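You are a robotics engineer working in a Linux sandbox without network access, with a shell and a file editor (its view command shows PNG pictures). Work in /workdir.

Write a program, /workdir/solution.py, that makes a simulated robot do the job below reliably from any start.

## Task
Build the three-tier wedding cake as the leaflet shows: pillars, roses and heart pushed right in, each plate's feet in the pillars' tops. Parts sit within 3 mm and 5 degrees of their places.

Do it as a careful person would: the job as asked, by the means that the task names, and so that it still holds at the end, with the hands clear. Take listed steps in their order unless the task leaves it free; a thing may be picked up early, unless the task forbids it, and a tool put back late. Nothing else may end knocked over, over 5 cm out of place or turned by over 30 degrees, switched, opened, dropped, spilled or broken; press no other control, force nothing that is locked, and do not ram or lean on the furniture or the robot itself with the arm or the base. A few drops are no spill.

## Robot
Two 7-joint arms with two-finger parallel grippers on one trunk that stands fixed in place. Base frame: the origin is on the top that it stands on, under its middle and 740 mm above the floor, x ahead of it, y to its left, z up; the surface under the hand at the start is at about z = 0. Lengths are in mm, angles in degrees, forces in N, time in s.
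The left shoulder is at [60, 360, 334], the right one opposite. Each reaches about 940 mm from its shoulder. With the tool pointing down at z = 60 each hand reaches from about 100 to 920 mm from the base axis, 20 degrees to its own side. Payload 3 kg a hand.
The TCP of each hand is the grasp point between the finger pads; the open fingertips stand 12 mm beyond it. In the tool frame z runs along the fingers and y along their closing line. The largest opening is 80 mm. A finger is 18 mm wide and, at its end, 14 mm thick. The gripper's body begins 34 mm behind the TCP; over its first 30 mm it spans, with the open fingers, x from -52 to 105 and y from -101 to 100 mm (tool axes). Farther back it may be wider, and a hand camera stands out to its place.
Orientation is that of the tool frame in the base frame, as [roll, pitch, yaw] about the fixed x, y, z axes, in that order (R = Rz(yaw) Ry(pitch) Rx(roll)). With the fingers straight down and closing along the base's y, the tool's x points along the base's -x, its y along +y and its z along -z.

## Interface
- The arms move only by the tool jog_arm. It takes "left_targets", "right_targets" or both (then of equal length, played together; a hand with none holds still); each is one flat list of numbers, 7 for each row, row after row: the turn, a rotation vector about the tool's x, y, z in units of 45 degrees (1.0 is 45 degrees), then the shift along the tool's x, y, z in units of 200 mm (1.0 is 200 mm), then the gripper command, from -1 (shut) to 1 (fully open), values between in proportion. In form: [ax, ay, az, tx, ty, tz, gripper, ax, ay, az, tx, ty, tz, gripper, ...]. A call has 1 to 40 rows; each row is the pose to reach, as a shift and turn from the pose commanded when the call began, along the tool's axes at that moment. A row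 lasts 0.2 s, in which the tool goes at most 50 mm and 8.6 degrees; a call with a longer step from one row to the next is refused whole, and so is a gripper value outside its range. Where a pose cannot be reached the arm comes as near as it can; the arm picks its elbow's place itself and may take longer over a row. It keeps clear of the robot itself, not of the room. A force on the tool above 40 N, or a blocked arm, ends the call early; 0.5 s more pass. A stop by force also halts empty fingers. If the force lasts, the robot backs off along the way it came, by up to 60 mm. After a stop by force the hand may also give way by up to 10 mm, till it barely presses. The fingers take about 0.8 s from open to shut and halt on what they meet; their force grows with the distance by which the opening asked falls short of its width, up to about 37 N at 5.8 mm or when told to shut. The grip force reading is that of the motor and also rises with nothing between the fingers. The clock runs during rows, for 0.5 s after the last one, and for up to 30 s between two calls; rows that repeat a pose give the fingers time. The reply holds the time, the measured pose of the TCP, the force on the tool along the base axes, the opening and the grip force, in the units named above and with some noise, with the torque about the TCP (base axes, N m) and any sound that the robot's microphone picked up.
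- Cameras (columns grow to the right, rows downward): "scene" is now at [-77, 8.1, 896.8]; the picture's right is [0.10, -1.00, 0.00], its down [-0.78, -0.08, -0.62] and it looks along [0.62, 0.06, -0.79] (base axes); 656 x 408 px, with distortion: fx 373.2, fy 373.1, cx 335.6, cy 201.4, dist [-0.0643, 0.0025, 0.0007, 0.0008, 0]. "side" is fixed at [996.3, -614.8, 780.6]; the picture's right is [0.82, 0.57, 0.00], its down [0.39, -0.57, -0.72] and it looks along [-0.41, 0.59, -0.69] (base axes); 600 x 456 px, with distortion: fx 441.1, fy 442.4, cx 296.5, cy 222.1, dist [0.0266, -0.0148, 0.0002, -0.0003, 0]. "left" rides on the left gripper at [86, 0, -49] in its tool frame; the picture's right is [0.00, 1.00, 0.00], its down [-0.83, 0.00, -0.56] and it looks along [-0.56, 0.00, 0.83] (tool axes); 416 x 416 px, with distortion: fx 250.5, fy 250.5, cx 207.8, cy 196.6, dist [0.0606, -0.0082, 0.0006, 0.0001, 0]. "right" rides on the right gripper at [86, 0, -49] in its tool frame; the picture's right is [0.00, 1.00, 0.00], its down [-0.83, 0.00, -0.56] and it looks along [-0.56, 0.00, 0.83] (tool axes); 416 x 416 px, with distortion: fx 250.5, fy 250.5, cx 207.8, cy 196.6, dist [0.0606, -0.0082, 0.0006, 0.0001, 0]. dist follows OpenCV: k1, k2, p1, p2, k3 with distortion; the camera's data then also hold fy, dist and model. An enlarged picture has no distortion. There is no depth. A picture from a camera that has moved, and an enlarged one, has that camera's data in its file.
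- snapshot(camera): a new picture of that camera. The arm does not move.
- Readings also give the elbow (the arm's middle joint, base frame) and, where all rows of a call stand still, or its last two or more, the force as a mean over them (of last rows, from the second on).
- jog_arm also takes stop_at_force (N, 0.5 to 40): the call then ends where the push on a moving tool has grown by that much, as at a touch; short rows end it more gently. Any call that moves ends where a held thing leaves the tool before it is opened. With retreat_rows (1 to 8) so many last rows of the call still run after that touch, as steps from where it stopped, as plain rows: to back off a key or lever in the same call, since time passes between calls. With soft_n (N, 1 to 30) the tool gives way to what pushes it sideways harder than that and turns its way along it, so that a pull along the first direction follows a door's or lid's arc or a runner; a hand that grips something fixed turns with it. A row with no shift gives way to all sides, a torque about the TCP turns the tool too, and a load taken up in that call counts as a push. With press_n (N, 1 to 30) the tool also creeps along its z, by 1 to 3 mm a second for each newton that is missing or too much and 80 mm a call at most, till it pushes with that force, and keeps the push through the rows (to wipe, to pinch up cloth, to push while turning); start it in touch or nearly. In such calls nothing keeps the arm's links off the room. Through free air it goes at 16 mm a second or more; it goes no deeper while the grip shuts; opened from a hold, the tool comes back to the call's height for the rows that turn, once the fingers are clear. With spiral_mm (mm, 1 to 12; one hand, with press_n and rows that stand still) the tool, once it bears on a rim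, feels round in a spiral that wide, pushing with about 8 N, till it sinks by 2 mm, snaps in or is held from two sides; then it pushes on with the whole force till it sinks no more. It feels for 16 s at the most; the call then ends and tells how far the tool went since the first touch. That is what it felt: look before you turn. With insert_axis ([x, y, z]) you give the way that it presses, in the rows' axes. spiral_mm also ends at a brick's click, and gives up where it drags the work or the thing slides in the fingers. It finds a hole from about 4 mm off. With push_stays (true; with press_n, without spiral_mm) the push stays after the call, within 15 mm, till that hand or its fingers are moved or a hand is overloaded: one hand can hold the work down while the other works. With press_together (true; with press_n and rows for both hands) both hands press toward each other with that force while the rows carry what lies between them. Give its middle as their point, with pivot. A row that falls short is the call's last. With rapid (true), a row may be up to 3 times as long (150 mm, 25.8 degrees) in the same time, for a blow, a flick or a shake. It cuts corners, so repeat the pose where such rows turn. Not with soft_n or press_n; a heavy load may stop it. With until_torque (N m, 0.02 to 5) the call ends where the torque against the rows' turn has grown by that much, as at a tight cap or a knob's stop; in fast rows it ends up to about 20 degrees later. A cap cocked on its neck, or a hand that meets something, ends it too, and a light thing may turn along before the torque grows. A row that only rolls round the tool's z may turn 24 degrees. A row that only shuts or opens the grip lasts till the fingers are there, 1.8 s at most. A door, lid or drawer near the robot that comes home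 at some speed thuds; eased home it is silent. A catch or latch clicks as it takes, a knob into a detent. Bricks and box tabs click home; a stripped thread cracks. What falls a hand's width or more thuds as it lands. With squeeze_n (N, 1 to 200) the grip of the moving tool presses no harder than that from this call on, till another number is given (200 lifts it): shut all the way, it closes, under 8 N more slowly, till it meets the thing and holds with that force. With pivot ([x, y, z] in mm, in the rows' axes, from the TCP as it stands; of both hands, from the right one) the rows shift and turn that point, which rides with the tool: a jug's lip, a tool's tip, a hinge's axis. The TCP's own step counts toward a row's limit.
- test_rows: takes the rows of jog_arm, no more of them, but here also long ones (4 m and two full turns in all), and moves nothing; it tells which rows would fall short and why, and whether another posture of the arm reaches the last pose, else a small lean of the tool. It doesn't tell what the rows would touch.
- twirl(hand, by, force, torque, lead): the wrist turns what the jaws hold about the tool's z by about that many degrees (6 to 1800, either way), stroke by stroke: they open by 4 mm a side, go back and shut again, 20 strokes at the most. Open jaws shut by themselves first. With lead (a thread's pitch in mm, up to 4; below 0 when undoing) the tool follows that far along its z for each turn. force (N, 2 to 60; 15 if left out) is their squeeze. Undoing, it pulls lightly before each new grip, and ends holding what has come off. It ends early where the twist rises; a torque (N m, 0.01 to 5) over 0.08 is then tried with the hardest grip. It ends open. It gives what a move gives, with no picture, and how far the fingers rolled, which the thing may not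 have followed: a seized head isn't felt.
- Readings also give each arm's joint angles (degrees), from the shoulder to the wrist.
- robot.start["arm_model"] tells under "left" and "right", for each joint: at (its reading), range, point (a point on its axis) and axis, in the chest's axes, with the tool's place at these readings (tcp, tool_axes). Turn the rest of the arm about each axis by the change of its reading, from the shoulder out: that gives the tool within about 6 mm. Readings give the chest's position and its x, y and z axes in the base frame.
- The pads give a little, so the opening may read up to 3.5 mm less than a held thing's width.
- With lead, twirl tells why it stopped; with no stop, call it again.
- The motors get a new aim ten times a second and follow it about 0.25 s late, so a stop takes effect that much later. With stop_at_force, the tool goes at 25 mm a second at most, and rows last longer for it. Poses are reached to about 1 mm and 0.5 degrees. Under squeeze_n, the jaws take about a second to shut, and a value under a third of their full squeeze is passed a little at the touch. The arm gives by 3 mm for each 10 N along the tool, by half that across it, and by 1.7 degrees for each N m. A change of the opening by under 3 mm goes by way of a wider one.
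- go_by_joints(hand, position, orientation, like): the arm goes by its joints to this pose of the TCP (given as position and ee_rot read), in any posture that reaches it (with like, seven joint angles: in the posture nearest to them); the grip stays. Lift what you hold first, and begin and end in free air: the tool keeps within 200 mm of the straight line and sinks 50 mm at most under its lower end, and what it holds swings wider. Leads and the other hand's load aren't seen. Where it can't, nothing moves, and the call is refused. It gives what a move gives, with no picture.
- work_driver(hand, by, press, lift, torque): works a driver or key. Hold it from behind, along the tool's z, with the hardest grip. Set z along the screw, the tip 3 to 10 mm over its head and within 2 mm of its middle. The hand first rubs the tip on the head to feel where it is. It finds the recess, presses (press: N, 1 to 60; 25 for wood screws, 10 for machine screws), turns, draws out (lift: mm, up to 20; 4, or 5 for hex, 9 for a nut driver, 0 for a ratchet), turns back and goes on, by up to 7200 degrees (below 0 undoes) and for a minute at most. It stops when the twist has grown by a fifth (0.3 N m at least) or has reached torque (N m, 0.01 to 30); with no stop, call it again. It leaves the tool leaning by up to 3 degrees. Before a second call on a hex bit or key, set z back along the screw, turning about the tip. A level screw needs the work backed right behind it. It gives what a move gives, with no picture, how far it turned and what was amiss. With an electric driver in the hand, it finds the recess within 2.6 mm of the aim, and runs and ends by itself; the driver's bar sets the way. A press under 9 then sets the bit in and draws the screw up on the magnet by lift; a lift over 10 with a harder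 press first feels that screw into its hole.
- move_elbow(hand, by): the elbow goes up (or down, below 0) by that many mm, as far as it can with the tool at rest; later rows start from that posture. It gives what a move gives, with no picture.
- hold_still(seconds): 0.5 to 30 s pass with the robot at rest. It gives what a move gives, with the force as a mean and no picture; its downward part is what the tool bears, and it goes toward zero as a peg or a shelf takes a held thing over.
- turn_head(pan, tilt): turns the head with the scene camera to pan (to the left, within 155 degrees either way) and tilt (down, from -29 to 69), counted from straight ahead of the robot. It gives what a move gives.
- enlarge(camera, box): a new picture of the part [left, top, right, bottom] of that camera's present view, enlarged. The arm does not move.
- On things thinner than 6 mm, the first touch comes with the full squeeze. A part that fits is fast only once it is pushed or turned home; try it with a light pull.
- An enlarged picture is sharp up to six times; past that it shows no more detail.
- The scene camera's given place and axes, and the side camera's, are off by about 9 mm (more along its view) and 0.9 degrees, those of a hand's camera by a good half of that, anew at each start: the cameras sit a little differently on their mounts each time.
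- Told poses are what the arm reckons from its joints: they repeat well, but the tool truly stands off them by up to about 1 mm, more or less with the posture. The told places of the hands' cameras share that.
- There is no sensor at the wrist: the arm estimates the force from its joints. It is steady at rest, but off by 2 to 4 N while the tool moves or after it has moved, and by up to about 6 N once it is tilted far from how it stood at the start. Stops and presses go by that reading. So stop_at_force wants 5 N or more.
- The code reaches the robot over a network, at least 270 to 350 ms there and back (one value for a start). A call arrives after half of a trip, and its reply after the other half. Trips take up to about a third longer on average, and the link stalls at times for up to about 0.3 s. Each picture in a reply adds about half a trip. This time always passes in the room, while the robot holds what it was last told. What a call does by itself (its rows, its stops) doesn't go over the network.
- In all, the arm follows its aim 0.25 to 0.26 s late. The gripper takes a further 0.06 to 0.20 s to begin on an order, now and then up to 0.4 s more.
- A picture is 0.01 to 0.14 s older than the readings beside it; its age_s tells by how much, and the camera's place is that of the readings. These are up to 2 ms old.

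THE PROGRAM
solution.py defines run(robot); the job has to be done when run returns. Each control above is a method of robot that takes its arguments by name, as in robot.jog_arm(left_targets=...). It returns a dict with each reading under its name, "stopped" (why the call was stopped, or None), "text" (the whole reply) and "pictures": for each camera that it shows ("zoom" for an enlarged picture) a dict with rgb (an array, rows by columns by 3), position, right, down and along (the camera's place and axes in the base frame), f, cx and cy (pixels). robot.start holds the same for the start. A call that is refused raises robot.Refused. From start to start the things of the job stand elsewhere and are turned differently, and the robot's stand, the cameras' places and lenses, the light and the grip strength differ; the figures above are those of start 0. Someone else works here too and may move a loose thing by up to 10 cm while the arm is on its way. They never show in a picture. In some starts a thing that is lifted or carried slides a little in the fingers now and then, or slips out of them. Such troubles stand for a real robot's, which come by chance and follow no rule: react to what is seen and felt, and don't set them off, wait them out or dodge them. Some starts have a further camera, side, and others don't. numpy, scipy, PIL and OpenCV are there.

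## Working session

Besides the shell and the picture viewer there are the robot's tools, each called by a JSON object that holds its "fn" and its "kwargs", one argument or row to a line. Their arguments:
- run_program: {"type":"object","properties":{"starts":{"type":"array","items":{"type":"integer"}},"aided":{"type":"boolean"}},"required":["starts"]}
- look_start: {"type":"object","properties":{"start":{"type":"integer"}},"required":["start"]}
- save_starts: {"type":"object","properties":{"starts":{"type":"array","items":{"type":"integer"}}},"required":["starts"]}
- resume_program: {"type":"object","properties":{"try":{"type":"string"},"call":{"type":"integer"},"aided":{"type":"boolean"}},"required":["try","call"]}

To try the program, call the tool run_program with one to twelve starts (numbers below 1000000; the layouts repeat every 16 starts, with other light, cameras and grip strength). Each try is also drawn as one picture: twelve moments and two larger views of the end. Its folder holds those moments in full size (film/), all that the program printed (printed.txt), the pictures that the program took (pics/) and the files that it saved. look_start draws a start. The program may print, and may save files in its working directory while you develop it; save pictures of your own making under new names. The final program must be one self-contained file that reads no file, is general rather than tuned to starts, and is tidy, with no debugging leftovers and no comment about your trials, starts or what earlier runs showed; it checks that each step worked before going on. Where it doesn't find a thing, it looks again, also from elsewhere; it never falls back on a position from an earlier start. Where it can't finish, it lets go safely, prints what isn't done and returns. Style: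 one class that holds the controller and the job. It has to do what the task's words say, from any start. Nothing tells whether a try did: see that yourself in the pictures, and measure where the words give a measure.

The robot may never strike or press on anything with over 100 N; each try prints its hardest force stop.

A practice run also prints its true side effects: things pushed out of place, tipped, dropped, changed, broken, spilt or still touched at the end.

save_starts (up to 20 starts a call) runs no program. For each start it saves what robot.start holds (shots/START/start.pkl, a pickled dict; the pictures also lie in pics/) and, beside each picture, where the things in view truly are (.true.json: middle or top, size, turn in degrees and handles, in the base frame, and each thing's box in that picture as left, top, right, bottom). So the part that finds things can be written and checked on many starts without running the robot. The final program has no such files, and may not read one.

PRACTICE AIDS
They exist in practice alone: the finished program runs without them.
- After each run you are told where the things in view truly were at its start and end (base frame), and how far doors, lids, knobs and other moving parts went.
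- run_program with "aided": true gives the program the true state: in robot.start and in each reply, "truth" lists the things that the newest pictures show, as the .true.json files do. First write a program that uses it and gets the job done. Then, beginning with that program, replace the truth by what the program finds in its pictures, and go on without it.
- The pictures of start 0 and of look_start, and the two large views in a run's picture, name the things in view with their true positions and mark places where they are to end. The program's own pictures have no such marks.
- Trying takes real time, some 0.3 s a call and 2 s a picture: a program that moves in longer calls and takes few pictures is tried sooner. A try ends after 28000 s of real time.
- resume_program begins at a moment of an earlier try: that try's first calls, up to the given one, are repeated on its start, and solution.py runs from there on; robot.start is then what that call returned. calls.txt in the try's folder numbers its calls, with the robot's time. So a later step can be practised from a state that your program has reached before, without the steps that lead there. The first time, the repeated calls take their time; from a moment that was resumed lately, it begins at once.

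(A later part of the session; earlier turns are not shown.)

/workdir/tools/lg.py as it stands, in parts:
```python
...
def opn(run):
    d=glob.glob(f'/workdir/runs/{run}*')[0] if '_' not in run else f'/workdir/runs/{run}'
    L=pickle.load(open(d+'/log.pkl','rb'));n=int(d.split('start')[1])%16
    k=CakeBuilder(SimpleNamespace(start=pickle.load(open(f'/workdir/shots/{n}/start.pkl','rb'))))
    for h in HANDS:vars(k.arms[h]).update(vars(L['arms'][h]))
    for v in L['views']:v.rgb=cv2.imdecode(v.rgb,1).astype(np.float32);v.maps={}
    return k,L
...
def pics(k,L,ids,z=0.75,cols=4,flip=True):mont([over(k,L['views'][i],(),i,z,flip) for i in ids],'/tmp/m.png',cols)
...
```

```bash
cd /workdir && cat src/g_pegs.py src/h_tiers.py
```

```text
    # ---------------------------------------------------------------- taking up and putting down

    def approach(self, hand, thing, grip):
        """The option of taking a thing with a grip: from afar, from near, into the grip and up."""
        hold = thing.pose @ grip.tool
        path = [hold @ frame((0, 0, -back)) for back in (120, 45, 20, 0)] + [moved(hold, (thing.kind.peg + 25) * UP)]
        slope = 180 - tilt(hold)
        return SimpleNamespace(path=path, grip=grip, gap=grip.opening, slope=slope,
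                               cost=grip.cost + 0.4 * slope + self.effort(hand, hold))

    def approaches(self, hand, thing):
        options = [self.approach(hand, thing, grip) for grip in thing.kind.grips if (thing.pose @ grip.tool)[2, 2] < -0.5]
        return self.plan(hand, options, self.obstacles(thing))

    def holds(self, hand):
        width = self.arms[hand].load.grip.width
        return 0.6 * width < self.gap(hand) < width + 9

    def take(self, hand, thing, option):
        """Goes for a thing, looking at it twice on the way, grips it and lifts it."""
        arm, sort, grip, views = self.arms[hand], thing.kind, option.grip, []
        arm.gap = grip.opening
        self.go(hand, option)
        for stage in (1, 2):
            views.append(self.photo(hand, self.centre(sort, thing.pose), 1.2 * sort.length + 40))
            self.refit(thing, views)
            option = next(self.plan(hand, [self.approach(hand, thing, grip)], self.obstacles(thing)), None)
            if option is None:
                raise Setback(f"there is no room to take the {sort.name} this way")
            self.ease(hand, option.path[stage])
        reached = self.ease(hand, option.path[3], step=4, stop_at_force=7)
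        if reached:
            self.grip(hand, 0, sort.squeeze)
        arm.load = SimpleNamespace(kind=sort, grasp=inv(grip.tool), grip=grip, origin=thing.pose, failures=0)
        if not reached or not self.holds(hand):
            self.let_go(hand)
            self.forget(thing)
            raise Setback(f"the fingers missed the {sort.name}")
        self.forget(thing)
        if not self.jog({hand: [moved(arm.aim, (sort.peg + 25) * UP)]}, stop_at_force=12) or not self.holds(hand):
            raise Setback(f"the {sort.name} did not come up in the fingers")

    def let_go(self, hand, back=60):
        """Opens the fingers and draws them back."""
        arm = self.arms[hand]
        opening, arm.load = arm.load.grip.opening, None
        self.grip(hand, opening)
        self.jog({hand: [arm.aim @ frame((0, 0, -back))]}, step=20)

    def free_spots(self):
        """Places on the bare table with room round them, the roomiest first."""
        spots = lattice(range(440, 800, 30), range(-500, 560, 30), [0])
        room = np.min([distance(solid, spots + 20 * UP) for solid in self.obstacles()[1:]], 0)
        bare = [max(self.sample(self.colour(view, "table"), self.project(view, spot + ring(70, 12))).mean()
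                    for view in self.overviews) > 0.9 for spot in spots]
        order = np.argsort(norm(spots - (600, 0, 0), axis=1) / 8 - np.minimum(room, 130))
        return spots[order][np.array(bare)[order] & (room[order] > 70)]

    def set_down(self, hand):
        """Puts what a hand holds on the bare table; a peg part so that it can be taken up well, if that can be."""
        arm, tolls, choice = self.arms[hand], {}, None
        sort, spots = arm.load.kind, self.free_spots()
        spots = spots[np.argsort(SIDE[hand] * spots[:, 1] < 0, kind="stable")][:15:3]
        stances = [stance for stance in sort.stances if carry(stance, sort.bulk[:, :3])[:, 2].min() < 3]
        for spot, stance in product(spots, stances[::-1][::4] + stances[:1]):
            pose, options = moved(stance, spot - self.centre(sort, stance) * (1, 1, 0)), []
            for spin in SPINS if sort.round else (0, 180):
                hold = moved(pose, 1.5 * UP) @ frame(yaw=spin) @ inv(arm.load.grasp)
                if hold[2, 2] < -0.6:
                    options.append(SimpleNamespace(path=[moved(hold, 80 * UP), moved(hold, 20 * UP), hold], pose=pose,
                                                   cost=180 - tilt(hold) + self.effort(hand, hold)))
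            option = next(self.plan(hand, options, self.obstacles(), gap=arm.load.grip.opening), None)
            choice = choice or option
            if option and (not sort.peg or self.choose_grip(SimpleNamespace(kind=sort, pose=pose), tolls)):
                choice = option
                break
        if choice is None:
            raise Setback(f"there is no room to put the {sort.name} down")
        self.go(hand, choice)
        self.move(hand, choice.path[1])
        self.ease(hand, choice.path[2], step=3, stop_at_force=6)
        self.let_go(hand)
        self.add(sort, choice.pose)

    # ---------------------------------------------------------------- roses, pillars and the heart

    def insertions(self, hand, sort, grasp, gap):
        """Yields the ways to bring a part that is held like this into one of its free holes.

        A part that is held from above takes the farthest hole, which leaves the near ones for a leaning hand.
        """
        tier, options = self.having(sort.tier)[0], []
        filled = [carry(inv(tier.pose) @ thing.pose, [sort.peg * UP])[0] for thing in self.having(sort) if thing.placed]
        free = [socket for socket in sort.seats if all(norm(socket - other) > 10 for other in filled)]
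        free.sort(key=lambda socket: -norm(carry(tier.pose, [socket]) - self.arms[hand].points[1]))
        for (rank, socket), spin in product(enumerate(free), SPINS if sort.round else (90, 270)):
            seat = frame(socket - sort.peg * UP, spin)
            home = tier.pose @ seat @ inv(grasp)
            path = [moved(home, (sort.peg + HOVER) * UP), home, home @ frame((0, 0, -60))]
            options.append(SimpleNamespace(path=path, seat=seat, cost=self.effort(hand, home) + 30 * rank * (tilt(home) > 160)))
        return self.plan(hand, options, self.obstacles(), gap=gap)

    def choose_grip(self, part, tolls):
        """The best hand and approach for taking a part and then putting it in; tolls keeps what the latter costs."""
        least, choice = np.inf, None
        for hand in self.nearer_first(part.pose[:3, 3]):
            for option in self.approaches(hand, part):
                grip, key = option.grip, (hand, option.grip.family)
                if option.cost > least - 25:
                    break
                if key not in tolls:
                    way = grip.family and next(self.insertions(hand, part.kind, inv(grip.tool), grip.opening), None)
                    tolls[key] = way.cost if way else np.inf
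                if option.cost + tolls[key] < least:
                    least, choice = option.cost + tolls[key], (hand, option)
        return choice

    def fetch(self, sort):
        """Takes up a part so that it can be put in; one that lies too awkwardly is first laid out in the open."""
        parts, tolls = self.loose(sort), {}
        for part in parts:
            choice = self.choose_grip(part, tolls)
            if choice:
                return self.take(choice[0], part, choice[1])
        for part in parts:
            for hand in self.nearer_first(part.pose[:3, 3]):
                for option in self.approaches(hand, part):
                    self.take(hand, part, option)
                    self.set_down(hand)
                    raise Setback(f"the {sort.name} had to be laid out anew")
        self.forget(parts[0])
        raise Setback(f"the {sort.name} cannot be reached")

    def post_lookout(self, hand, work, point, tier, slants):
        """Brings the other hand's camera to where it sees a point across this hand's own line of sight."""
        other, closing = OTHER[hand], heading(work.path[0][:3, 1])
        sight = self.obstacles(tier) + self.arm_solids(hand, work.way[0], pad=0)
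        options = self.viewpoints(other, point, slants, (330, 400), sight, range(0, 360, 15), near=12)
        for option in options:
            option.cost += 0.02 * wrap(option.yaw - closing, 180) ** 2
        busy = [solid for joints in work.way[::2] + work.way[-1:] for solid in self.arm_solids(hand, joints, pad=35)]
        option = next(self.plan(other, options, self.obstacles() + busy, spare=20), None)
        if option is not None:
            self.go(other, option)
        self.go(hand, work)
        posted = option is not None and apart(self.tool(other), option.path[0])[0] < 10
        return [hand, other] if posted else [hand]

    def hole_offset(self, view, tier, near):
        """How far from their known places a tier's holes appear in a picture, going mostly by the one near a point."""
        holes, sockets = self.holes(view, tier.pose[2, 3])[:, :3], carry(tier.pose, tier.kind.sockets)
        pairs = [(hole - socket, 1 / (20 + norm(socket - near)) ** 2) for hole in holes for socket in sockets
                 if norm(hole - socket) < 5]
        return np.average([pair[0] for pair in pairs], 0, [pair[1] for pair in pairs]) if pairs else None

    def shift_cake(self, motion):
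        for thing in self.things:
            if thing.placed:
                thing.pose = motion @ thing.pose

    def gauge(self, hand, views):
        """Measures how the load sits in the fingers."""
        load, tool = self.arms[hand].load, self.tool(hand)
        for spread in (2.5, 0.7, 2.5, 1.5, 5, 1.5), (6, 1, 8, 2, 20, 2):
            pose, mark = self.fit(load.kind, tool @ load.grasp, views, spread, self.clutter(), tool, rounds=14)
            if mark > 0.15:
                load.grasp = inv(tool) @ pose
                return
        raise Setback(f"the {load.kind.name} cannot be made out in the fingers")

    def insert(self, hand):
        """Lines the held part up with a hole by sight, pushes it right in, lets go and checks that it sits."""
        load = self.arms[hand].load
        sort, tier = load.kind, self.having(load.kind.tier)[0]
        work = next(self.insertions(hand, sort, load.grasp, load.grip.opening), None)
        if work is None:
            raise Setback(f"the {sort.name} cannot be put in as it is held")
        hole = carry(tier.pose @ work.seat, [sort.peg * UP])[0]
        eyes, offsets = self.post_lookout(hand, work, hole, tier, (62, 52, 70)), {}

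        def pictures(height):
            views = [self.photo(eye, hole + (height + sort.length) * 0.4 * UP, sort.length + height + 50) for eye in eyes]
            for view in views:
                offset = self.hole_offset(view, tier, hole)
                offsets[view.hand] = offsets.get(view.hand) if offset is None else offset
            if all(offset is None for offset in offsets.values()):
                self.find_cake(tier)
            own = np.zeros(3) if offsets[hand] is None else offsets[hand]
            for view in views[1:]:
                view.pose = moved(view.pose, 0 if offsets[view.hand] is None else own - offsets[view.hand])
            return views, moved(tier.pose @ work.seat, own)

        def tool_at(height):
            place = spun(seat, (self.tool(hand) @ load.grasp)[:3, 0]) if sort.round else seat
            return moved(place, (sort.peg + height) * UP) @ inv(load.grasp)

        height = HOVER
        for _ in range(6):
            if not self.holds(hand):
                raise Setback(f"the {sort.name} slipped out of the fingers")
            views, seat = pictures(height)
            self.gauge(hand, views)
            shift, angle = apart(self.tool(hand) @ load.grasp, tool_at(height) @ load.grasp)
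            if angle > 10:
                raise Setback(f"the {sort.name} turned in the fingers")
            if height < HOVER and shift < 1.5 and angle < 3:
                depths = np.r_[4, 2:-9:-1.5, -12:4 - sort.peg:-4, np.array([3.5, 2, 0.7, -0.5]) - sort.peg]
                self.ease(hand, *map(tool_at, depths), stop_at_force=6)
                if self.tool(hand)[2, 3] < tool_at(3 - sort.peg)[2, 3]:
                    break
                self.move(hand, moved(self.arms[hand].aim, (tool_at(9) - self.tool(hand))[2, 3] * UP), step=10)
            else:
                self.ease(hand, tool_at(9), step=10, rest=2)
            height = 9
        else:
            raise Setback(f"the {sort.name} does not go into its hole")
        self.let_go(hand)
        views = pictures(-sort.peg)[0] if tier.kind is BOTTOM else [self.photo(eye, hole, 2 * sort.length) for eye in eyes]
        pose, mark = self.fit(sort, seat, views, (1, 1, 4, 1, 1, 0 if sort.round else 4), self.clutter())
        shift, angle = apart(pose, seat)
        if mark < 0.15 or shift > 2.5 or angle > 4.5:
            if mark > 0.15:
                self.add(sort, frame(pose[:3, 3], heading(pose[:3, 0]))).studied = True
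            raise Setback(f"the {sort.name} does not sit in its place")
        self.add(sort, tier.pose @ work.seat, placed=True)

    def find_cake(self, tier):
        raise Setback("the cake's holes were not seen")

    def mount_part(self, sort):
        if not self.carriers(sort):
            self.fetch(sort)
        self.insert(self.carriers(sort)[0])

    # ---------------------------------------------------------------- the upper tiers

    def measure(self, tier, view):
        """A tier's pose from the holes in its top and, for the top tier, from its six pink dots; None if unseen."""
        holes = self.holes(view, tier.pose[2, 3])
        holes = holes[norm(holes[:, :3] - tier.pose[:3, 3], axis=1) < tier.kind.radius]
        if tier.kind is not TOP:
            return self.triangle(holes, norm(tier.kind.sockets[0]))
        if len(holes) != 1:
            return None
        red = cv2.GaussianBlur(np.log(view.rgb[..., 0] + 4) - np.log(view.rgb[..., 1] + 4), (0, 0), 2)
        dots = ring(39, 360, -9)
        facing = dots[:, :2] @ (view.pose[:2, 3] - holes[0, :2]) > 0
        pink = (self.sample(red, self.project(view, dots + holes[0, :3])) * facing).reshape(6, 60).sum(0)
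        return frame(holes[0, :3], 180 + wrap(np.argmax(pink) - 30, 60))

    def locate(self, tier, *levels):
        """Finds a tier's pose from where both cameras' lines of sight cross; its top is likely at one of the levels."""
        sightings, yaws = [], np.r_[0:360:20]
        for hand in self.nearer_first(tier.pose[:3, 3])[::-1]:
            view = self.look(hand, tier.pose[:3, 3], 2.6 * tier.kind.plate, (34, 45, 25), (260, 330), tier, yaws=yaws)
            pose = self.measure(tier, view)
            if pose is None:
                self.forget(tier)
                raise Setback(f"the {tier.kind.name} is not where it should be")
            ray = view.pose[:3, 3] - pose[:3, 3]
            sightings.append((pose, ray / ray[2]))
            yaws = heading(view.pose[:3, 2]) + np.r_[70:300:20]
        (first, one), (second, two) = sightings
        rise = (second - first)[:3, 3] @ (one - two) / norm(one - two) ** 2
        rise = next((level - first[2, 3] for level in levels if abs(first[2, 3] + rise - level) < 2.5), rise)
        yaw = heading(first[:3, 0])
        yaw += wrap(heading(second[:3, 0]) - yaw, 60) / 2
        tier.pose = frame((first[:3, 3] + second[:3, 3] + rise * (one + two)) / 2, yaw)

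    def tier_seat(self, sort):
        """Where a tier belongs: on the pillars of the tier below, turned as that is."""
        post = TALL if sort is MIDDLE else SHORT
        return moved(self.having(post.tier)[0].pose, (post.height - post.peg + sort.height) * UP)

    def confirm(self, sort):
        """Checks that a tier which was just let go stands with its feet in the pillars' tops."""
        seat = self.tier_seat(sort)
        tier = self.add(sort, seat)
        self.locate(tier, seat[2, 3])
        tier.pose = frame(tier.pose[:3, 3], heading(seat[:3, 0]) + wrap(heading(tier.pose[:3, 0]) - heading(seat[:3, 0]), 60))
        if np.greater(apart(tier.pose, seat), (2.5, 4)).any():
            raise Setback(f"the {sort.name} does not sit on its pillars")
        tier.placed = True

    def waiting_tier(self, sort):
        tier = self.loose(sort)[0]
        self.locate(tier, *[stance[2, 3] for stance in sort.stances])
        return tier

    def leave_riser(self, sort, pose):
        if abs(pose[2, 3] - sort.top) < 3:
            riser = SimpleNamespace(solids=[drum(np.eye(4), sort.riser, 0, RISER_HEIGHT)])
            self.fixtures += self.solids(SimpleNamespace(kind=riser, pose=frame((*pose[:2, 3], 0))))

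    @staticmethod
    def cradle(pose, bearing, lean, out):
        """The tool's pose when the sides of its open fingers stand out mm off the rim of the middle tier's plate."""
        reach = np.sqrt(MIDDLE.plate ** 2 - (CRADLE_GAP / 2) ** 2) + out
        return pose @ frame(yaw=bearing) @ frame((reach, 0, 2 - MIDDLE.height), 180, -lean) @ DOWN @ frame((9, 0, -5))

    def cradles(self, tier, stages):
        """Yields pairs of options for both hands to hold the middle tier between them through these stages."""
        pairs = []
        for lean, bearing in product((24, 19, 14), range(0, 360, 10)):
            if -25 < wrap(bearing + heading(tier.pose[:3, 0]) - 90) + 90 < 205:
                pair = {}
                for hand, side in zip(HANDS, (bearing, bearing + 180)):
                    path = [self.cradle(pose, side, lean, out) for pose, out in stages]
                    pair[hand] = SimpleNamespace(path=path, side=side, lean=lean, gap=CRADLE_GAP,
                                                 cost=3 * (24 - lean) + max(abs(self.roll(hand, path[1]) + 45) - 110, 0))
                pairs.append(pair)
        solids, found = self.obstacles(tier), []
        for pair in sorted(pairs, key=lambda pair: pair["left"].cost + pair["right"].cost):
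            if found and pair["left"].cost + pair["right"].cost >= min(cost for cost, _ in found):
                found.sort(key=lambda entry: entry[0])
                yield found.pop(0)[1]
            if all(any(self.plan(hand, [option], solids, spare=15)) for hand, option in pair.items()):
                ways = [[option.way[int(i)] for i in np.linspace(0, len(option.way) - 1, 10)] for option in pair.values()]
                room = min(self.clearance(self.limbs("left", left), self.arm_solids("right", right, 0), enough=70)
                           for left, right in zip(*ways))
                if room > 25:
                    found.append((pair["left"].cost + pair["right"].cost + 70 - room, pair))
        yield from (pair for _, pair in sorted(found, key=lambda entry: entry[0]))

    def mount_middle(self, sort):
        """Carries the middle tier by the rim of its plate, pressed lightly between both hands, onto the pillars."""
        tier = self.waiting_tier(sort)
        start, seat = tier.pose, self.tier_seat(sort)
        lifted, over = moved(start, (seat[2, 3] + HOVER - start[2, 3]) * UP), moved(seat, HOVER * UP)
        low, across = moved(seat, (FOOT + 2) * UP), glide(lifted, over)
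        stages = [(moved(start, 90 * UP), 10), (moved(start, 40 * UP), 10), (start, 10), (start, -8), (lifted, -8)]
        stages += [(pose, -8) for pose in across[5::6] + [over, low]] + [(low, 10), (moved(low, 90 * UP), 10)]
        pair = next(self.cradles(tier, stages), None)
        if pair is None:
            raise Setback("the hands cannot get at the middle tier from both sides")

        def both(poses, out, **options):
            return self.jog({hand: [self.cradle(pose, option.side, option.lean, out) for pose in poses]
                             for hand, option in pair.items()}, **options)

        def pictures(pose):
            return [self.photo(hand, self.centre(sort, pose), 240) for hand in HANDS]

        self.park("right")
        for hand in HANDS:
            self.arms[hand].gap = CRADLE_GAP
            self.travel(hand, pair[hand].path[0], pair[hand].joints)
        self.refit(tier, pictures(start))
        if apart(tier.pose, start)[0] > 3:
            raise Setback("the middle tier was moved")
        if not (both([moved(start, 30 * UP)], 10) and both([start], 10, step=5, stop_at_force=8)):
            raise Setback("the hands met something beside the middle tier")
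        self.forget(tier)
        self.leave_riser(sort, start)
        carried = both([start], -8, step=3) and both(glide(start, lifted), -8)
        pictures(lifted)
        carried = carried and both(across, -8)
        pictures(over)
        carried = carried and both(glide(over, low), -8, rest=2)
        pictures(low)
        if carried:
            both([low], 10, step=1.2)
            pictures(low)
            both([moved(low, 90 * UP)], 10, step=20)
        self.confirm(sort)

    def mount_top(self, sort):
        """Takes the top tier gently by its sides, makes sure of where its feet are and stands it on the pillars."""
        seat = self.tier_seat(sort)

        def placings(hand, grasp):
            options = []
            for turn in (0, 120, -120):
                home = seat @ frame(yaw=turn) @ inv(grasp)
                options.append(SimpleNamespace(path=[moved(home, (FOOT + HOVER) * UP), home, moved(home, 60 * UP)],
                                               turn=turn, cost=abs(turn) + self.effort(hand, home)))
            return self.plan(hand, options, self.obstacles(), gap=80)

        if not self.carriers(sort):
            tier = self.waiting_tier(sort)
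            choice = next(((hand, option) for hand in self.nearer_first(tier.pose[:3, 3])
                           for option in self.approaches(hand, tier) if any(placings(hand, inv(option.grip.tool)))), None)
            if choice is None:
                raise Setback("the top tier cannot be reached")
            self.take(choice[0], tier, choice[1])
            self.leave_riser(sort, tier.pose)
        hand = self.carriers(sort)[0]
        load = self.arms[hand].load
        work = next(placings(hand, load.grasp), None)
        if work is None:
            raise Setback("the top tier cannot be put on as it is held")
        feet = seat[:3, 3] + (HOVER - sort.height) * UP
        eyes = self.post_lookout(hand, work, feet, None, (90, 85, 95))
        views = [self.photo(eye, feet + 10 * UP, 140) for eye in eyes]
        home = seat @ frame(yaw=work.turn) @ inv(load.grasp)
        self.ease(hand, moved(home, (FOOT + 4) * UP), step=10, rest=2)
        views = [self.photo(eye, feet - 10 * UP, 140) for eye in eyes]
        self.ease(hand, moved(home, (FOOT - 2) * UP), step=1.5, stop_at_force=6)
        views = [self.photo(eye, feet - 10 * UP, 140) for eye in eyes]
        self.let_go(hand)
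        views = [self.photo(eye, feet - 10 * UP, 140) for eye in eyes]
        self.confirm(sort)
```

```bash
cd /workdir && cat src/i_job.py src/z_run.py tools/dev.py tools/lg.py tools/fake2.py tools/fake.py; ls runs
```

```text
    # ---------------------------------------------------------------- the job

    def recover(self):
        """After a setback: empty fingers are opened, and a load that keeps giving trouble is put down."""
        for hand, arm in self.arms.items():
            if np.greater(apart(self.tool(hand), arm.aim), (6, 3)).any():
                arm.aim = self.tool(hand)
            if arm.load is not None:
                arm.load.failures += 1
                if not self.holds(hand):
                    self.let_go(hand, back=0)
                elif arm.load.failures > 3:
                    self.set_down(hand)

    def persist(self, step, *arguments, tries=10):
        """Runs a step until it works, or raises its last setback."""
        for attempt in range(tries):
            try:
                if attempt:
                    self.recover()
                return step(*arguments)
            except (Setback, self.robot.Refused) as trouble:
                print(f"Setback: {trouble}")
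                reason = str(trouble)
        raise Setback(reason)

    def withdraw(self, hand):
        if self.arms[hand].load is not None:
            self.set_down(hand)
        self.park(hand)

    def build(self):
        steps = [(self.mount_part, ROSE), (self.mount_part, TALL), (self.mount_middle, MIDDLE),
                 (self.mount_part, SHORT), (self.mount_top, TOP), (self.mount_part, HEART)]
        try:
            self.persist(self.orient, tries=3)
            for step, sort in steps:
                while sum(thing.placed for thing in self.having(sort)) < sort.count:
                    self.persist(step, sort)
        except Setback as trouble:
            print(f"Giving up: {trouble}")
        for hand in HANDS:
            try:
                self.persist(self.withdraw, hand, tries=3)
            except Setback as trouble:
                print(f"The {hand} hand is not clear: {trouble}")
        undone = [sort.name for _, sort in steps if sum(thing.placed for thing in self.having(sort)) < sort.count]
        print("Not done: " + ", ".join(undone) if undone else "The cake is built.")


def run(robot):
    CakeBuilder(robot).build()


# ---- development logging only
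import pickle,time,traceback,sys
np.set_printoptions(suppress=True,linewidth=220,precision=2)
def run(robot):
    k=CakeBuilder(robot);log=dict(views=[],fits=[],events=[]);t0=time.time();out=open('trace.txt','w')
    def say(*a):
        out.write('%.0f/%.0f #%d '%(k.reading['time_s'],time.time()-t0,n[0])+' '.join('%.2f'%x if isinstance(x,(float,np.floating)) else str(x) for x in a)+'\n');out.flush()
    n=[0];last=[None];k.say=say
    def P(p):return '%s t%.1f y%.1f'%(p[:3,3].round(1),tilt(p),heading(p[:3,0]) if tilt(p)<45 or tilt(p)>135 else heading(p[:3,2]))
    def wrapm(name,after=None,before=None):
        f=getattr(k,name)
        def g(*a,**kw):
            if before:before(*a,**kw)
            r=f(*a,**kw)
            if after:after(r,*a,**kw)
            return r
        setattr(k,name,g)
    def idx(v):return [i for i,w in enumerate(log['views']) if w is v][0]
    def a_call(r,c,**kw):
        n[0]+=1
        if c=='enlarge':
            last[0]=r.get('truth');return
        if c=='test_rows':say('  test_rows',{a:b for a,b in r.items() if a!='pictures'});return
        for h in HANDS:
            if h+'_targets' in kw or kw.get('hand')==h:
                say('  .',c[:3],h[0],len(kw.get(h+'_targets',[]))//7,P(k.tool(h)),'lag',np.array(apart(k.tool(h),k.arms[h].aim)),'F',np.array(r[h+'_wrist_force']).round(1),'gap',r[h+'_finger_gap'],r[h+'_finger_force'],('STOP '+r['stopped'][:200]) if r['stopped'] else '')
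        if 'sound' in r['text'].lower():say('   SOUND',[l for l in r['text'].split('\n') if 'sound' in l.lower()])
    wrapm('call',a_call)
    def a_photo(v,*a,**kw):
        v.stack=[f.name for f in traceback.extract_stack() if f.name not in('g','a_photo','run','<listcomp>')][-4:];v.tools={h:k.tool(h) for h in HANDS};v.things=[(t.kind.name,t.pose.copy(),t.placed) for t in k.things];v.call=n[0];v.truth=last[0];log['views'].append(v);say('  photo',len(log['views'])-1,v.hand,v.stack[-3:])
    wrapm('photo',a_photo)
    def a_fit(r,sort,pose,views,spread,*a,**kw):
        who=[f.name for f in traceback.extract_stack() if f.name not in('g','a_fit','<listcomp>')][-1]
        if who=='search':return
        log['fits'].append(dict(who=who,sort=sort.name,start=pose,pose=r[0],q=r[1],views=[idx(v) for v in views],spread=spread,vp=[v.pose.copy() for v in views]))
        if who!='take_stock' or len(log['views'])-1==idx(views[0]) and views[0].f>260:say(' fit',len(log['fits'])-1,who,sort.name,log['fits'][-1]['views'],'q',r[1],P(r[0]),'d',(r[0]-pose)[:3,3].round(1),'a%.1f'%apart(r[0],pose)[1])
    wrapm('fit',a_fit)
    wrapm('add',lambda r,*a,**kw:say('ADD',r.kind.name,P(r.pose),'placed' if r.placed else ''))
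    wrapm('hole_offset',lambda r,v,*a:say(' offset',v.hand,r))
    wrapm('measure',lambda r,t,v:say(' measure',v.hand,None if r is None else P(r)))
    wrapm('locate',lambda r,t,*a:say(' located',P(t.pose)))
    wrapm('calibrate',lambda r,h,t:say('CAL',h,P(r),k.arms[h].skew[:3,3],k.arms[h].focus))
    wrapm('take',before=lambda h,t,o:say('TAKE',h,t.kind.name,P(t.pose),getattr(o.grip,'family',''),'slope',o.slope,'room',o.room))
    wrapm('post_lookout',lambda r,*a:say(' eyes',r),lambda h,w,*a:say('WORK',h,P(w.path[1]),'room',w.room))
    wrapm('set_down',before=lambda h:say('SET DOWN',h))
    wrapm('park',before=lambda h:say(' park',h))
    wrapm('recover',before=lambda:say('RECOVER'))
    init=Setback.__init__
    Setback.__init__=lambda s,*a:(init(s,*a),say('SETBACK',*a))[0]
    try:
        DEV(k) if 'DEV' in globals() else k.build()
    except Exception:
        traceback.print_exc(file=sys.stdout)
    finally:
        for v in log['views']:k.rectify(v);v.rgb=cv2.imencode('.png',v.rgb.astype(np.uint8))[1];v.maps={}
        for a in k.arms.values():a.load=None
        pickle.dump(dict(log,arms=k.arms,things=[(t.kind.name,t.pose,t.placed) for t in k.things]),open('log.pkl','wb'));say('END')
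"""dev logs: from lg import *; k,L=opn('015_start6')"""
from off import *
SORT={s.name:s for s in KINDS}
def opn(run):
    d=glob.glob(f'/workdir/runs/{run}*')[0] if '_' not in run else f'/workdir/runs/{run}'
    L=pickle.load(open(d+'/log.pkl','rb'));n=int(d.split('start')[1])%16
    k=CakeBuilder(SimpleNamespace(start=pickle.load(open(f'/workdir/shots/{n}/start.pkl','rb'))))
    for h in HANDS:vars(k.arms[h]).update(vars(L['arms'][h]))
    for v in L['views']:v.rgb=cv2.imdecode(v.rgb,1).astype(np.float32);v.maps={}
    return k,L
def state(k,v):
    k.things=[]
    for n,p,pl in v.things:k.add(SORT[n],p,pl)
def over(k,v,items=(),label='',z=1.0,flip=False):
    im=cv2.resize(v.rgb.astype(np.uint8)[:,:,::-1],None,fx=z,fy=z,interpolation=cv2.INTER_AREA if z<1 else cv2.INTER_CUBIC)
    for sort,pose in items:
        p,n=k.outline(v,sort,pose,[])
        for x,y in (k.project(v,carry(pose,p))+0.5)*z-0.5 if len(p) else []:im[int(round(y)),int(round(x))]=(0,255,0)
    if flip:im=im[::-1,::-1].copy()
    cv2.putText(im,str(label),(4,14),0,0.45,(0,255,255));return im
def pics(k,L,ids,z=0.75,cols=4,flip=True):mont([over(k,L['views'][i],(),i,z,flip) for i in ids],'/tmp/m.png',cols)
def fits(k,L,ids,z=1.0,cols=4):
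    ims=[]
    for i in ids:
        f=L['fits'][i]
        for j,vp in zip(f['views'],f['vp']):
            v=L['views'][j];v.pose=vp;ims.append(over(k,v,[(SORT[f['sort']],f['pose'])],'f%d v%d q%.2f'%(i,j,f['q']),z,True))
    mont(ims,'/tmp/m.png',cols)
"""whole job on the kinematic stand-in with perception stubbed; usage: fake2.py N..."""
import sys,os,time,pickle,numpy as np
sys.path.insert(0,'/workdir/tools')
from fake import Fake
from kin import truth
M={};exec(open('/workdir/solution.py').read(),M);globals().update({k:v for k,v in M.items() if not k.startswith('__')})
KN={'bottom':BOTTOM,'middle':MIDDLE,'top cake':TOP,'white':TALL,'gold':SHORT,'rose':ROSE,'heart':HEART,'pillar block':PILLAR_BLOCK,'flower block':FLOWER_BLOCK,'leaflet':LEAFLET}
def poses(T):
    out=[]
    for t in T:
        key=[a for a in KN if a in t['name']]
        if not key:continue
        s=KN[key[0]];c=np.array(t['centre'],float)
        if s.peg:P=frame(c,t['yaw'],0,t['tilt'] if t['tilt']>5 else 0)@frame((0,0,-t['size'][2]/2))
        elif s is LEAFLET:P=frame((*c[:2],0),t['yaw']-90)
        elif s.round:P=frame((*c[:2],s.top),t['yaw']+90)
        else:P=frame(c,t['yaw'])
        out.append((s,P))
    return out
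def DEV(k):
    R=k.robot;T=poses(ALL.get(N) or truth(N))
    for s,P in T:k.add(s,P,s is BOTTOM).studied=True
    if k.missing(BOTTOM):k.add(BOTTOM,frame((615,50,88),180),True)
    print(N,'unknown',[s.name for s in KINDS if k.missing(s)],end=' ')
    k.orient=lambda:None;k.scan=lambda *a:None;k.fit=lambda s,p,*a,**kw:(p,.8);k.quality=lambda *a:.8;k.hole_offset=lambda *a:np.zeros(3);k.measure=lambda t,v:t.pose
    k.holds=lambda h:True
    k.overviews=[k.photo('left')];sample=k.sample;k.sample=lambda im,px,*a:np.ones(3)
    jog=R.jog_arm
    def j(**kw):
        r=jog(**kw)
        for h in HANDS:
            if k.arms[h].load:r[h+'_finger_gap']=k.arms[h].load.grip.width
        return r
    R.jog_arm=j;k.build()
M['DEV']=DEV
ALL=pickle.load(open('/workdir/tools/alltruth.pkl','rb')) if os.path.exists('/workdir/tools/alltruth.pkl') else {}
for N in map(int,sys.argv[1:]):
    os.makedirs(f'/tmp/f{N}',exist_ok=True);os.chdir(f'/tmp/f{N}');t=time.time();R=Fake(N,M);M['run'](R);print('  sim %.0f s, real %.0f s, calls %d'%(R.r['time_s'],time.time()-t,R.n))
"""kinematic stand-in for the robot, to shake out bugs before a real try"""
import pickle,sys,numpy as np,runpy
from scipy.spatial.transform import Rotation as Rot
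sys.path.insert(0,'/workdir/tools')
from kin import truth
class Fake:
    class Refused(Exception):pass
    def __init__(s,n,M):
        s.M=M;s.start=pickle.load(open(f'/workdir/shots/{n}/start.pkl','rb'));s.start['truth']=truth(n);s.r=dict(s.start);s.k=M['CakeBuilder'](s);s.cmd={h:s.k.tool(h) for h in('left','right')};s.n=0
    def put(s,h,P,q=None):
        q=s.k.inverse(h,P,np.array(s.r[h+'_joint angles'] if q is None else q,float))
        if q is None:print('   fake: row falls short',h,P[:3,3].round());return
        s.cmd[h]=P;s.r[h+'_joint angles']=q.tolist();s.r[h+'_position']=P[:3,3].tolist();s.r[h+'_ee_rot']=Rot.from_matrix(P[:3,:3]).as_euler('xyz',degrees=True).tolist()
    def jog_arm(s,**k):
        s.r=dict(s.r);s.n+=1
        for h in('left','right'):
            if h+'_targets' in k:
                R=np.array(k[h+'_targets']).reshape(-1,7);assert len(R)<=40;P0=s.cmd[h];last=P0
                for r in R:
                    P=P0@s.M['twist'](np.r_[r[3:6]*200,r[:3]*45]);d,a=s.M['apart'](last,P);assert d<50 and a<8.6,(d,a);last=P;s.put(h,P)
                s.r[h+'_finger_gap']=(r[6]+1)*40
        s.r['time_s']+=0.9+0.2*len(R);return s.r
    def go_by_joints(s,hand,position,orientation,like):
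        s.r=dict(s.r);print('   fake: go_by_joints',hand,np.round(s.r[hand+'_joint angles']),np.round(like));s.put(hand,s.M['frame'](position,*orientation[::-1]),like);s.r['time_s']+=3;return s.r
    def enlarge(s,camera,box):
        C=s.cmd[camera]@s.k.arms[camera].mount;c=s.start['pictures'][camera];z=416/(box[2]-box[0])
        return dict(pictures=dict(zoom=dict(rgb=np.full((416,416,3),100,np.uint8),position=C[:3,3],right=C[:3,0],down=C[:3,1],along=C[:3,2],f=c['f']*z,cx=(c['cx']-box[0])*z,cy=(c['cy']-box[1])*z)))
if __name__=='__main__':
    M=runpy.run_path('/workdir/solution.py');M['run'](Fake(int(sys.argv[1]),M))
002_start0
003_start6
004_start6
005_start6
006_start6
007_start6
008_start6
009_start6
010_start6
011_start0
011_start14
011_start8
012_start0
012_start14
012_start20
012_start31
012_start8
013_start14
014_start0
014_start20
014_start24
014_start26
015_start6
```

```bash
cd /workdir && cat tools/off.py tools/mont.py && PYTHONPATH=$PYTHONPATH:tools python3 -c "
from lg import *
k,L=opn('015_start6')
pics(k,L,[121,122,123,124,125,126,127,128],z=1.0)
" ; grep -n -A200 'TAKE.*top tier' runs/015_start6/trace.txt | head -60
```

```text
"""offline access to logged views"""
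import sys,pickle,glob,numpy as np,cv2,time
from types import SimpleNamespace
sys.path.insert(0,'/workdir/tools')
from mont import mont
np.set_printoptions(suppress=True,linewidth=200,precision=2)
src=''.join(open(f).read() for f in sorted(glob.glob('/workdir/src/[a-y]_*.py')))
exec(src)
CakeBuilder.note=lambda s,*a:None
def load(run):
    L=pickle.load(open(f'/workdir/runs/{run}/log.pkl','rb'));n=int(run.split('start')[1])%16
    k=CakeBuilder(SimpleNamespace(start=pickle.load(open(f'/workdir/shots/{n}/start.pkl','rb'))))
    for h in HANDS:vars(k.arms[h]).update(vars(L['arms'][h]))
    for v in L['views']:v.rgb=v.rgb.astype(np.float32);v.maps={}
    for v in L['views']:
        if not hasattr(v,'grippers'):v.grippers=k.gripper_solids(moved(v.tool,k.arms[v.hand].bias*(v.tag in('survey','leaf','cal'))),80)
    if hasattr(L['arms']['left'],'tint'):
      for h in HANDS:
        c=np.concatenate([k.sample(v.rgb,k.project(v,np.r_[ring(25,24,88),ring(65,24,88,7)]+[615,k.unproject(v,np.array([[208,208.]]),88)[0,1],0])) for v in L['views'] if v.hand==h and v.tag=='cal'])
        k.arms[h].icing=np.log(c[c.max(1)<=min(245,np.median(c.max(1)))]+4).mean(0)
    import kin
    return k,L['views'],kin.truth(n)
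RUNS=['013_start14','014_start0','014_start24','014_start20','014_start26']

def draw(k,v,items,z=1.5):
    im=cv2.resize(v.rgb.astype(np.uint8)[:,:,::-1],None,fx=z,fy=z,interpolation=cv2.INTER_CUBIC)
    for sort,pose,label,solids in items:
        p,n=k.outline(v,sort,pose,solids)
        if len(p)==0:continue
        u=(k.project(v,carry(pose,p))+0.5)*z-0.5
        for x,y in u:im[int(round(y)),int(round(x))]=(0,255,0) if z<2 else (255,0,255)
        if label:cv2.putText(im,label,tuple(u.max(0).astype(int)),0,0.4,(0,255,255))
    return im
KN={'bottom':BOTTOM,'middle':MIDDLE,'top cake':TOP,'white':TALL,'gold':SHORT,'rose':ROSE,'heart':HEART,'pillar block':PILLAR_BLOCK,'flower block':FLOWER_BLOCK,'leaflet':LEAFLET}
def err(sort,pose,T):
    key=[a for a,b in KN.items() if b is sort][0];C=np.concatenate(sort.pieces);c=carry(pose,[(C.min(0)+C.max(0))/2])[0]
    if sort is LEAFLET:c=pose[:3,3]
    e=[(norm((c-t['centre'])[:2]),c-t['centre'],t) for t in T if key in t['name']]
    return min(e,key=lambda x:x[0])[1:] if e else (np.full(3,np.nan),{'tilt':-1,'yaw':0})
import sys,cv2,numpy as np
def mont(files,out,cols=3,w=None,label=True):
    ims=[cv2.imread(f) if isinstance(f,str) else f for f in files]
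    if w: ims=[cv2.resize(i,(w,int(i.shape[0]*w/i.shape[1])),interpolation=cv2.INTER_AREA if i.shape[1]>w else cv2.INTER_CUBIC) for i in ims]
    H=max(i.shape[0] for i in ims);W=max(i.shape[1] for i in ims)
    rows=(len(ims)+cols-1)//cols
    o=np.zeros((rows*H,cols*W,3),np.uint8)
    for k,i in enumerate(ims):
        r,c=divmod(k,cols);o[r*H:r*H+i.shape[0],c*W:c*W+i.shape[1]]=i
        if label and isinstance(files[k],str): cv2.putText(o,'/'.join(files[k].split('/')[-3:]).replace('pics/','').replace('.png',''),(c*W+3,r*H+12),0,0.4,(0,255,255),1)
    cv2.imwrite(out,o)
if __name__=='__main__':
    mont(sys.argv[4:],sys.argv[1],int(sys.argv[2]),int(sys.argv[3]) or None)
487:564/829 #287 TAKE right top tier [ 534.5 -224.1   85. ] t0.0 y-154.0  slope 0.00 room 10
488-566/830 #288   . jog r 4 [ 534.5 -223.8  189.7] t179.9 y-124.2 lag [0.38 0.24] F [-0.3  1.  -0.8] gap 79.40 0.10 
489-566/832 #289   photo 119 right ['persist', 'mount_top', 'take']
490-566/832 #289  fit 69 refit top tier [119] q 0.79 [ 534.4 -224.4   85. ] t0.0 y-154.0 d [-0.1 -0.3  0. ] a0.0
491-568/833 #290   . jog r 3 [ 534.4 -224.7  115.2] t179.6 y-123.7 lag [0.07 0.25] F [ 0.4 -0.6  1. ] gap 79.40 0.20 
492-568/834 #291   photo 120 right ['persist', 'mount_top', 'take']
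493-568/834 #291  fit 70 refit top tier [119, 120] q 0.80 [ 534.  -224.7   86.7] t0.0 y-154.0 d [-0.4 -0.3  1.7] a0.0
494-570/836 #292   . jog r 2 [ 533.9 -224.7   91.8] t179.9 y-124.2 lag [0.18 0.17] F [ 0.7  0.4 -0.1] gap 79.40 0.00 
495-572/838 #293   . jog r 7 [ 533.8 -224.7   71.7] t180.0 y-124.1 lag [0.38 0.24] F [-0.3  0.  -0.4] gap 79.40 0.00 
496-575/842 #294   . jog r 4 [ 533.8 -224.8   71.8] t179.9 y-123.8 lag [0.46 0.14] F [ 0.4 -0.2 -0.2] gap 70.10 1.50 
497-577/846 #295   . jog r 2 [ 534.1 -224.3   97. ] t179.9 y-123.8 lag [0.47 0.14] F [ 0.9  0.6 -1.9] gap 67.70 2.20 
498-577/846 #295 WORK right [616.2  48.2 286. ] t180.0 y-150.5 room 10
499-582/852 #296   . jog l 16 [493.5 266.  325.9] t124.2 y-60.1 lag [0.39 0.24] F [-0.8 -0.6  1.2] gap 59.60 0.10 
500-586/860 #297   . jog r 13 [615.8  48.3 319.7] t179.9 y-150.5 lag [0.48 0.1 ] F [-1.3  0.2 -1.2] gap 66.50 3.10 
501-587/862 #298   . jog r 2 [616.   48.3 317.9] t179.9 y-150.5 lag [0.22 0.1 ] F [-0.9 -0.2 -0.6] gap 66.50 2.50 
502-587/862 #298  eyes ['right', 'left']
503-587/863 #299   photo 121 right ['build', 'persist', 'mount_top']
504-587/865 #300   photo 122 left ['build', 'persist', 'mount_top']
505-590/868 #301   . jog r 5 [615.9  48.3 297.3] t179.9 y-150.5 lag [0.59 0.21] F [ 0.6  2.  -1.5] gap 66.50 2.40 
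506-590/869 #302   photo 123 right ['build', 'persist', 'mount_top']
507-590/871 #303   photo 124 left ['build', 'persist', 'mount_top']
508-593/874 #304   . jog r 6 [616.3  48.  290.7] t179.9 y-150.5 lag [0.42 0.31] F [ 1.3  0.9 -1.3] gap 66.50 2.50 
509-593/876 #305   photo 125 right ['build', 'persist', 'mount_top']
510-593/877 #306   photo 126 left ['build', 'persist', 'mount_top']
511-595/880 #307   . jog r 1 [616.3  47.9 290.7] t179.6 y-150.5 lag [0.45 0.3 ] F [0.4 0.6 0.2] gap 80.00 0.00 
512-597/883 #308   . jog r 5 [616.1  47.7 350.7] t179.6 y-150.5 lag [0.74 0.3 ] F [-0.2 -0.3 -1.1] gap 80.00 0.00 
513-597/884 #309   photo 127 right ['build', 'persist', 'mount_top']
514-597/885 #310   photo 128 left ['build', 'persist', 'mount_top']
515-597/885 #310 ADD top tier [616.2  48.2 301. ] t0.0 y179.5 
516-600/887 #311   . jog r 5 [553.7  20.1 470. ] t179.4 y-159.7 lag [0.49 0.34] F [0.3 0.2 0.4] gap 80.00 0.00 
517-600/889 #312   photo 129 right ['confirm', 'locate', 'look']
518-600/889 #312  measure right [617.4  48.1 301. ] t0.0 y179.0
519-600/889 #312  park right
520-605/893 #313   . jog r 18 [ 339.7 -530.2  420.2] t179.9 y180.0 lag [0.44 0.14] F [-0.1  0.5  0.9] gap 80.00 0.00 
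521-607/895 #314   . go_ r 0 [ 340.  -530.   420.4] t179.8 y-179.9 lag [0.44 0.22] F [-0.8  0.5 -0.1] gap 80.00 0.00 
522-610/898 #315   . jog l 11 [598.2 105.3 477.1] t179.9 y109.8 lag [0.32 0.25] F [ 1.8 -0.8 -1.1] gap 59.60 0.00 
523-610/899 #316   photo 130 left ['confirm', 'locate', 'look']
524-610/899 #316  measure left [617.5  48.7 301. ] t0.0 y180.0
525-610/899 #316  located [617.4  48.4 301. ] t0.0 y179.5
526-610/899 #316 TAKE left heart [749.  471.2  22. ] t0.0 y94.2 (0, 3.6, 5) slope 0.00 room 10
527-615/904 #317   . jog l 15 [748.4 471.1 204.4] t179.7 y94.2 lag [0.65 0.32] F [ 1.8  0.1 -0.3] gap 23.60 0.10 
528-615/905 #318   photo 131 left ['mount_part', 'fetch', 'take']
529-615/905 #318  fit 71 refit heart [131] q 0.45 [748.9 472.1  22. ] t0.0 y94.2 d [-0.1  0.9  0. ] a0.0
530-617/907 #319   . jog l 3 [749.1 472.3 129.8] t179.7 y94.2 lag [0.44 0.2 ] F [ 0.6 -1.8  1.2] gap 23.60 0.10 
531-617/908 #320   photo 132 left ['mount_part', 'fetch', 'take']
532-617/908 #320  fit 72 refit heart [131, 132] q 0.38 [748.9 471.8  21.2] t0.0 y94.1 d [ 0.  -0.3 -0.8] a0.1
533-619/910 #321   . jog l 2 [749.3 471.8 103.5] t179.6 y94.2 lag [0.29 0.27] F [1.9 0.5 0.3] gap 23.60 0.00 
534-621/912 #322   . jog l 6 [749.2 471.8  84.2] t179.7 y94.1 lag [0.36 0.2 ] F [0.3 0.8 0.6] gap 23.60 0.10 
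535-624/916 #323   . jog l 4 [749.1 471.9  83.8] t179.6 y94.1 lag [0.4  0.27] F [0.2 1.8 0.8] gap 4.80 12.20 
536-627/921 #324   . jog l 3 [748.6 471.6 130.6] t179.6 y94.1 lag [0.56 0.27] F [-2.  -0.4 -1.7] gap 4.80 11.90 
537-627/921 #324 WORK left [617.4  48.4 341.6] t180.0 y89.5 room 10
538-632/929 #325   . jog r 18 [391.5 -87.5 483.3] t152.4 y-149.8 lag [0.53 0.25] F [ 0.5 -0.5  0.2] gap 80.00 0.00 
539-634/932 #326   . go_ r 0 [392.1 -87.2 482.9] t152.2 y-150.0 lag [0.6  0.35] F [-0.7 -0.9  0.6] gap 80.00 0.00 
540-638/940 #327   . jog l 17 [617.4  48.6 388.7] t179.8 y89.5 lag [0.28 0.2 ] F [ 1.6  0.6 -0.9] gap 4.80 12.10 
541-638/940 #327  eyes ['left', 'right']
542-638/941 #328   photo 133 left ['mount_part', 'insert', 'pictures']
543-638/943 #329   photo 134 right ['mount_part', 'insert', 'pictures']
544-638/943 #329  offset left [-0.42  0.46  0.  ]
545-638/943 #329  offset right [ 0.27 -0.18  0.  ]
546-638/943 #329  fit 73 gauge heart [133, 134] q 0.59 [616.8  49.1 326.7] t0.4 y89.3 d [-0.4  0.4  0.6] a0.3
```

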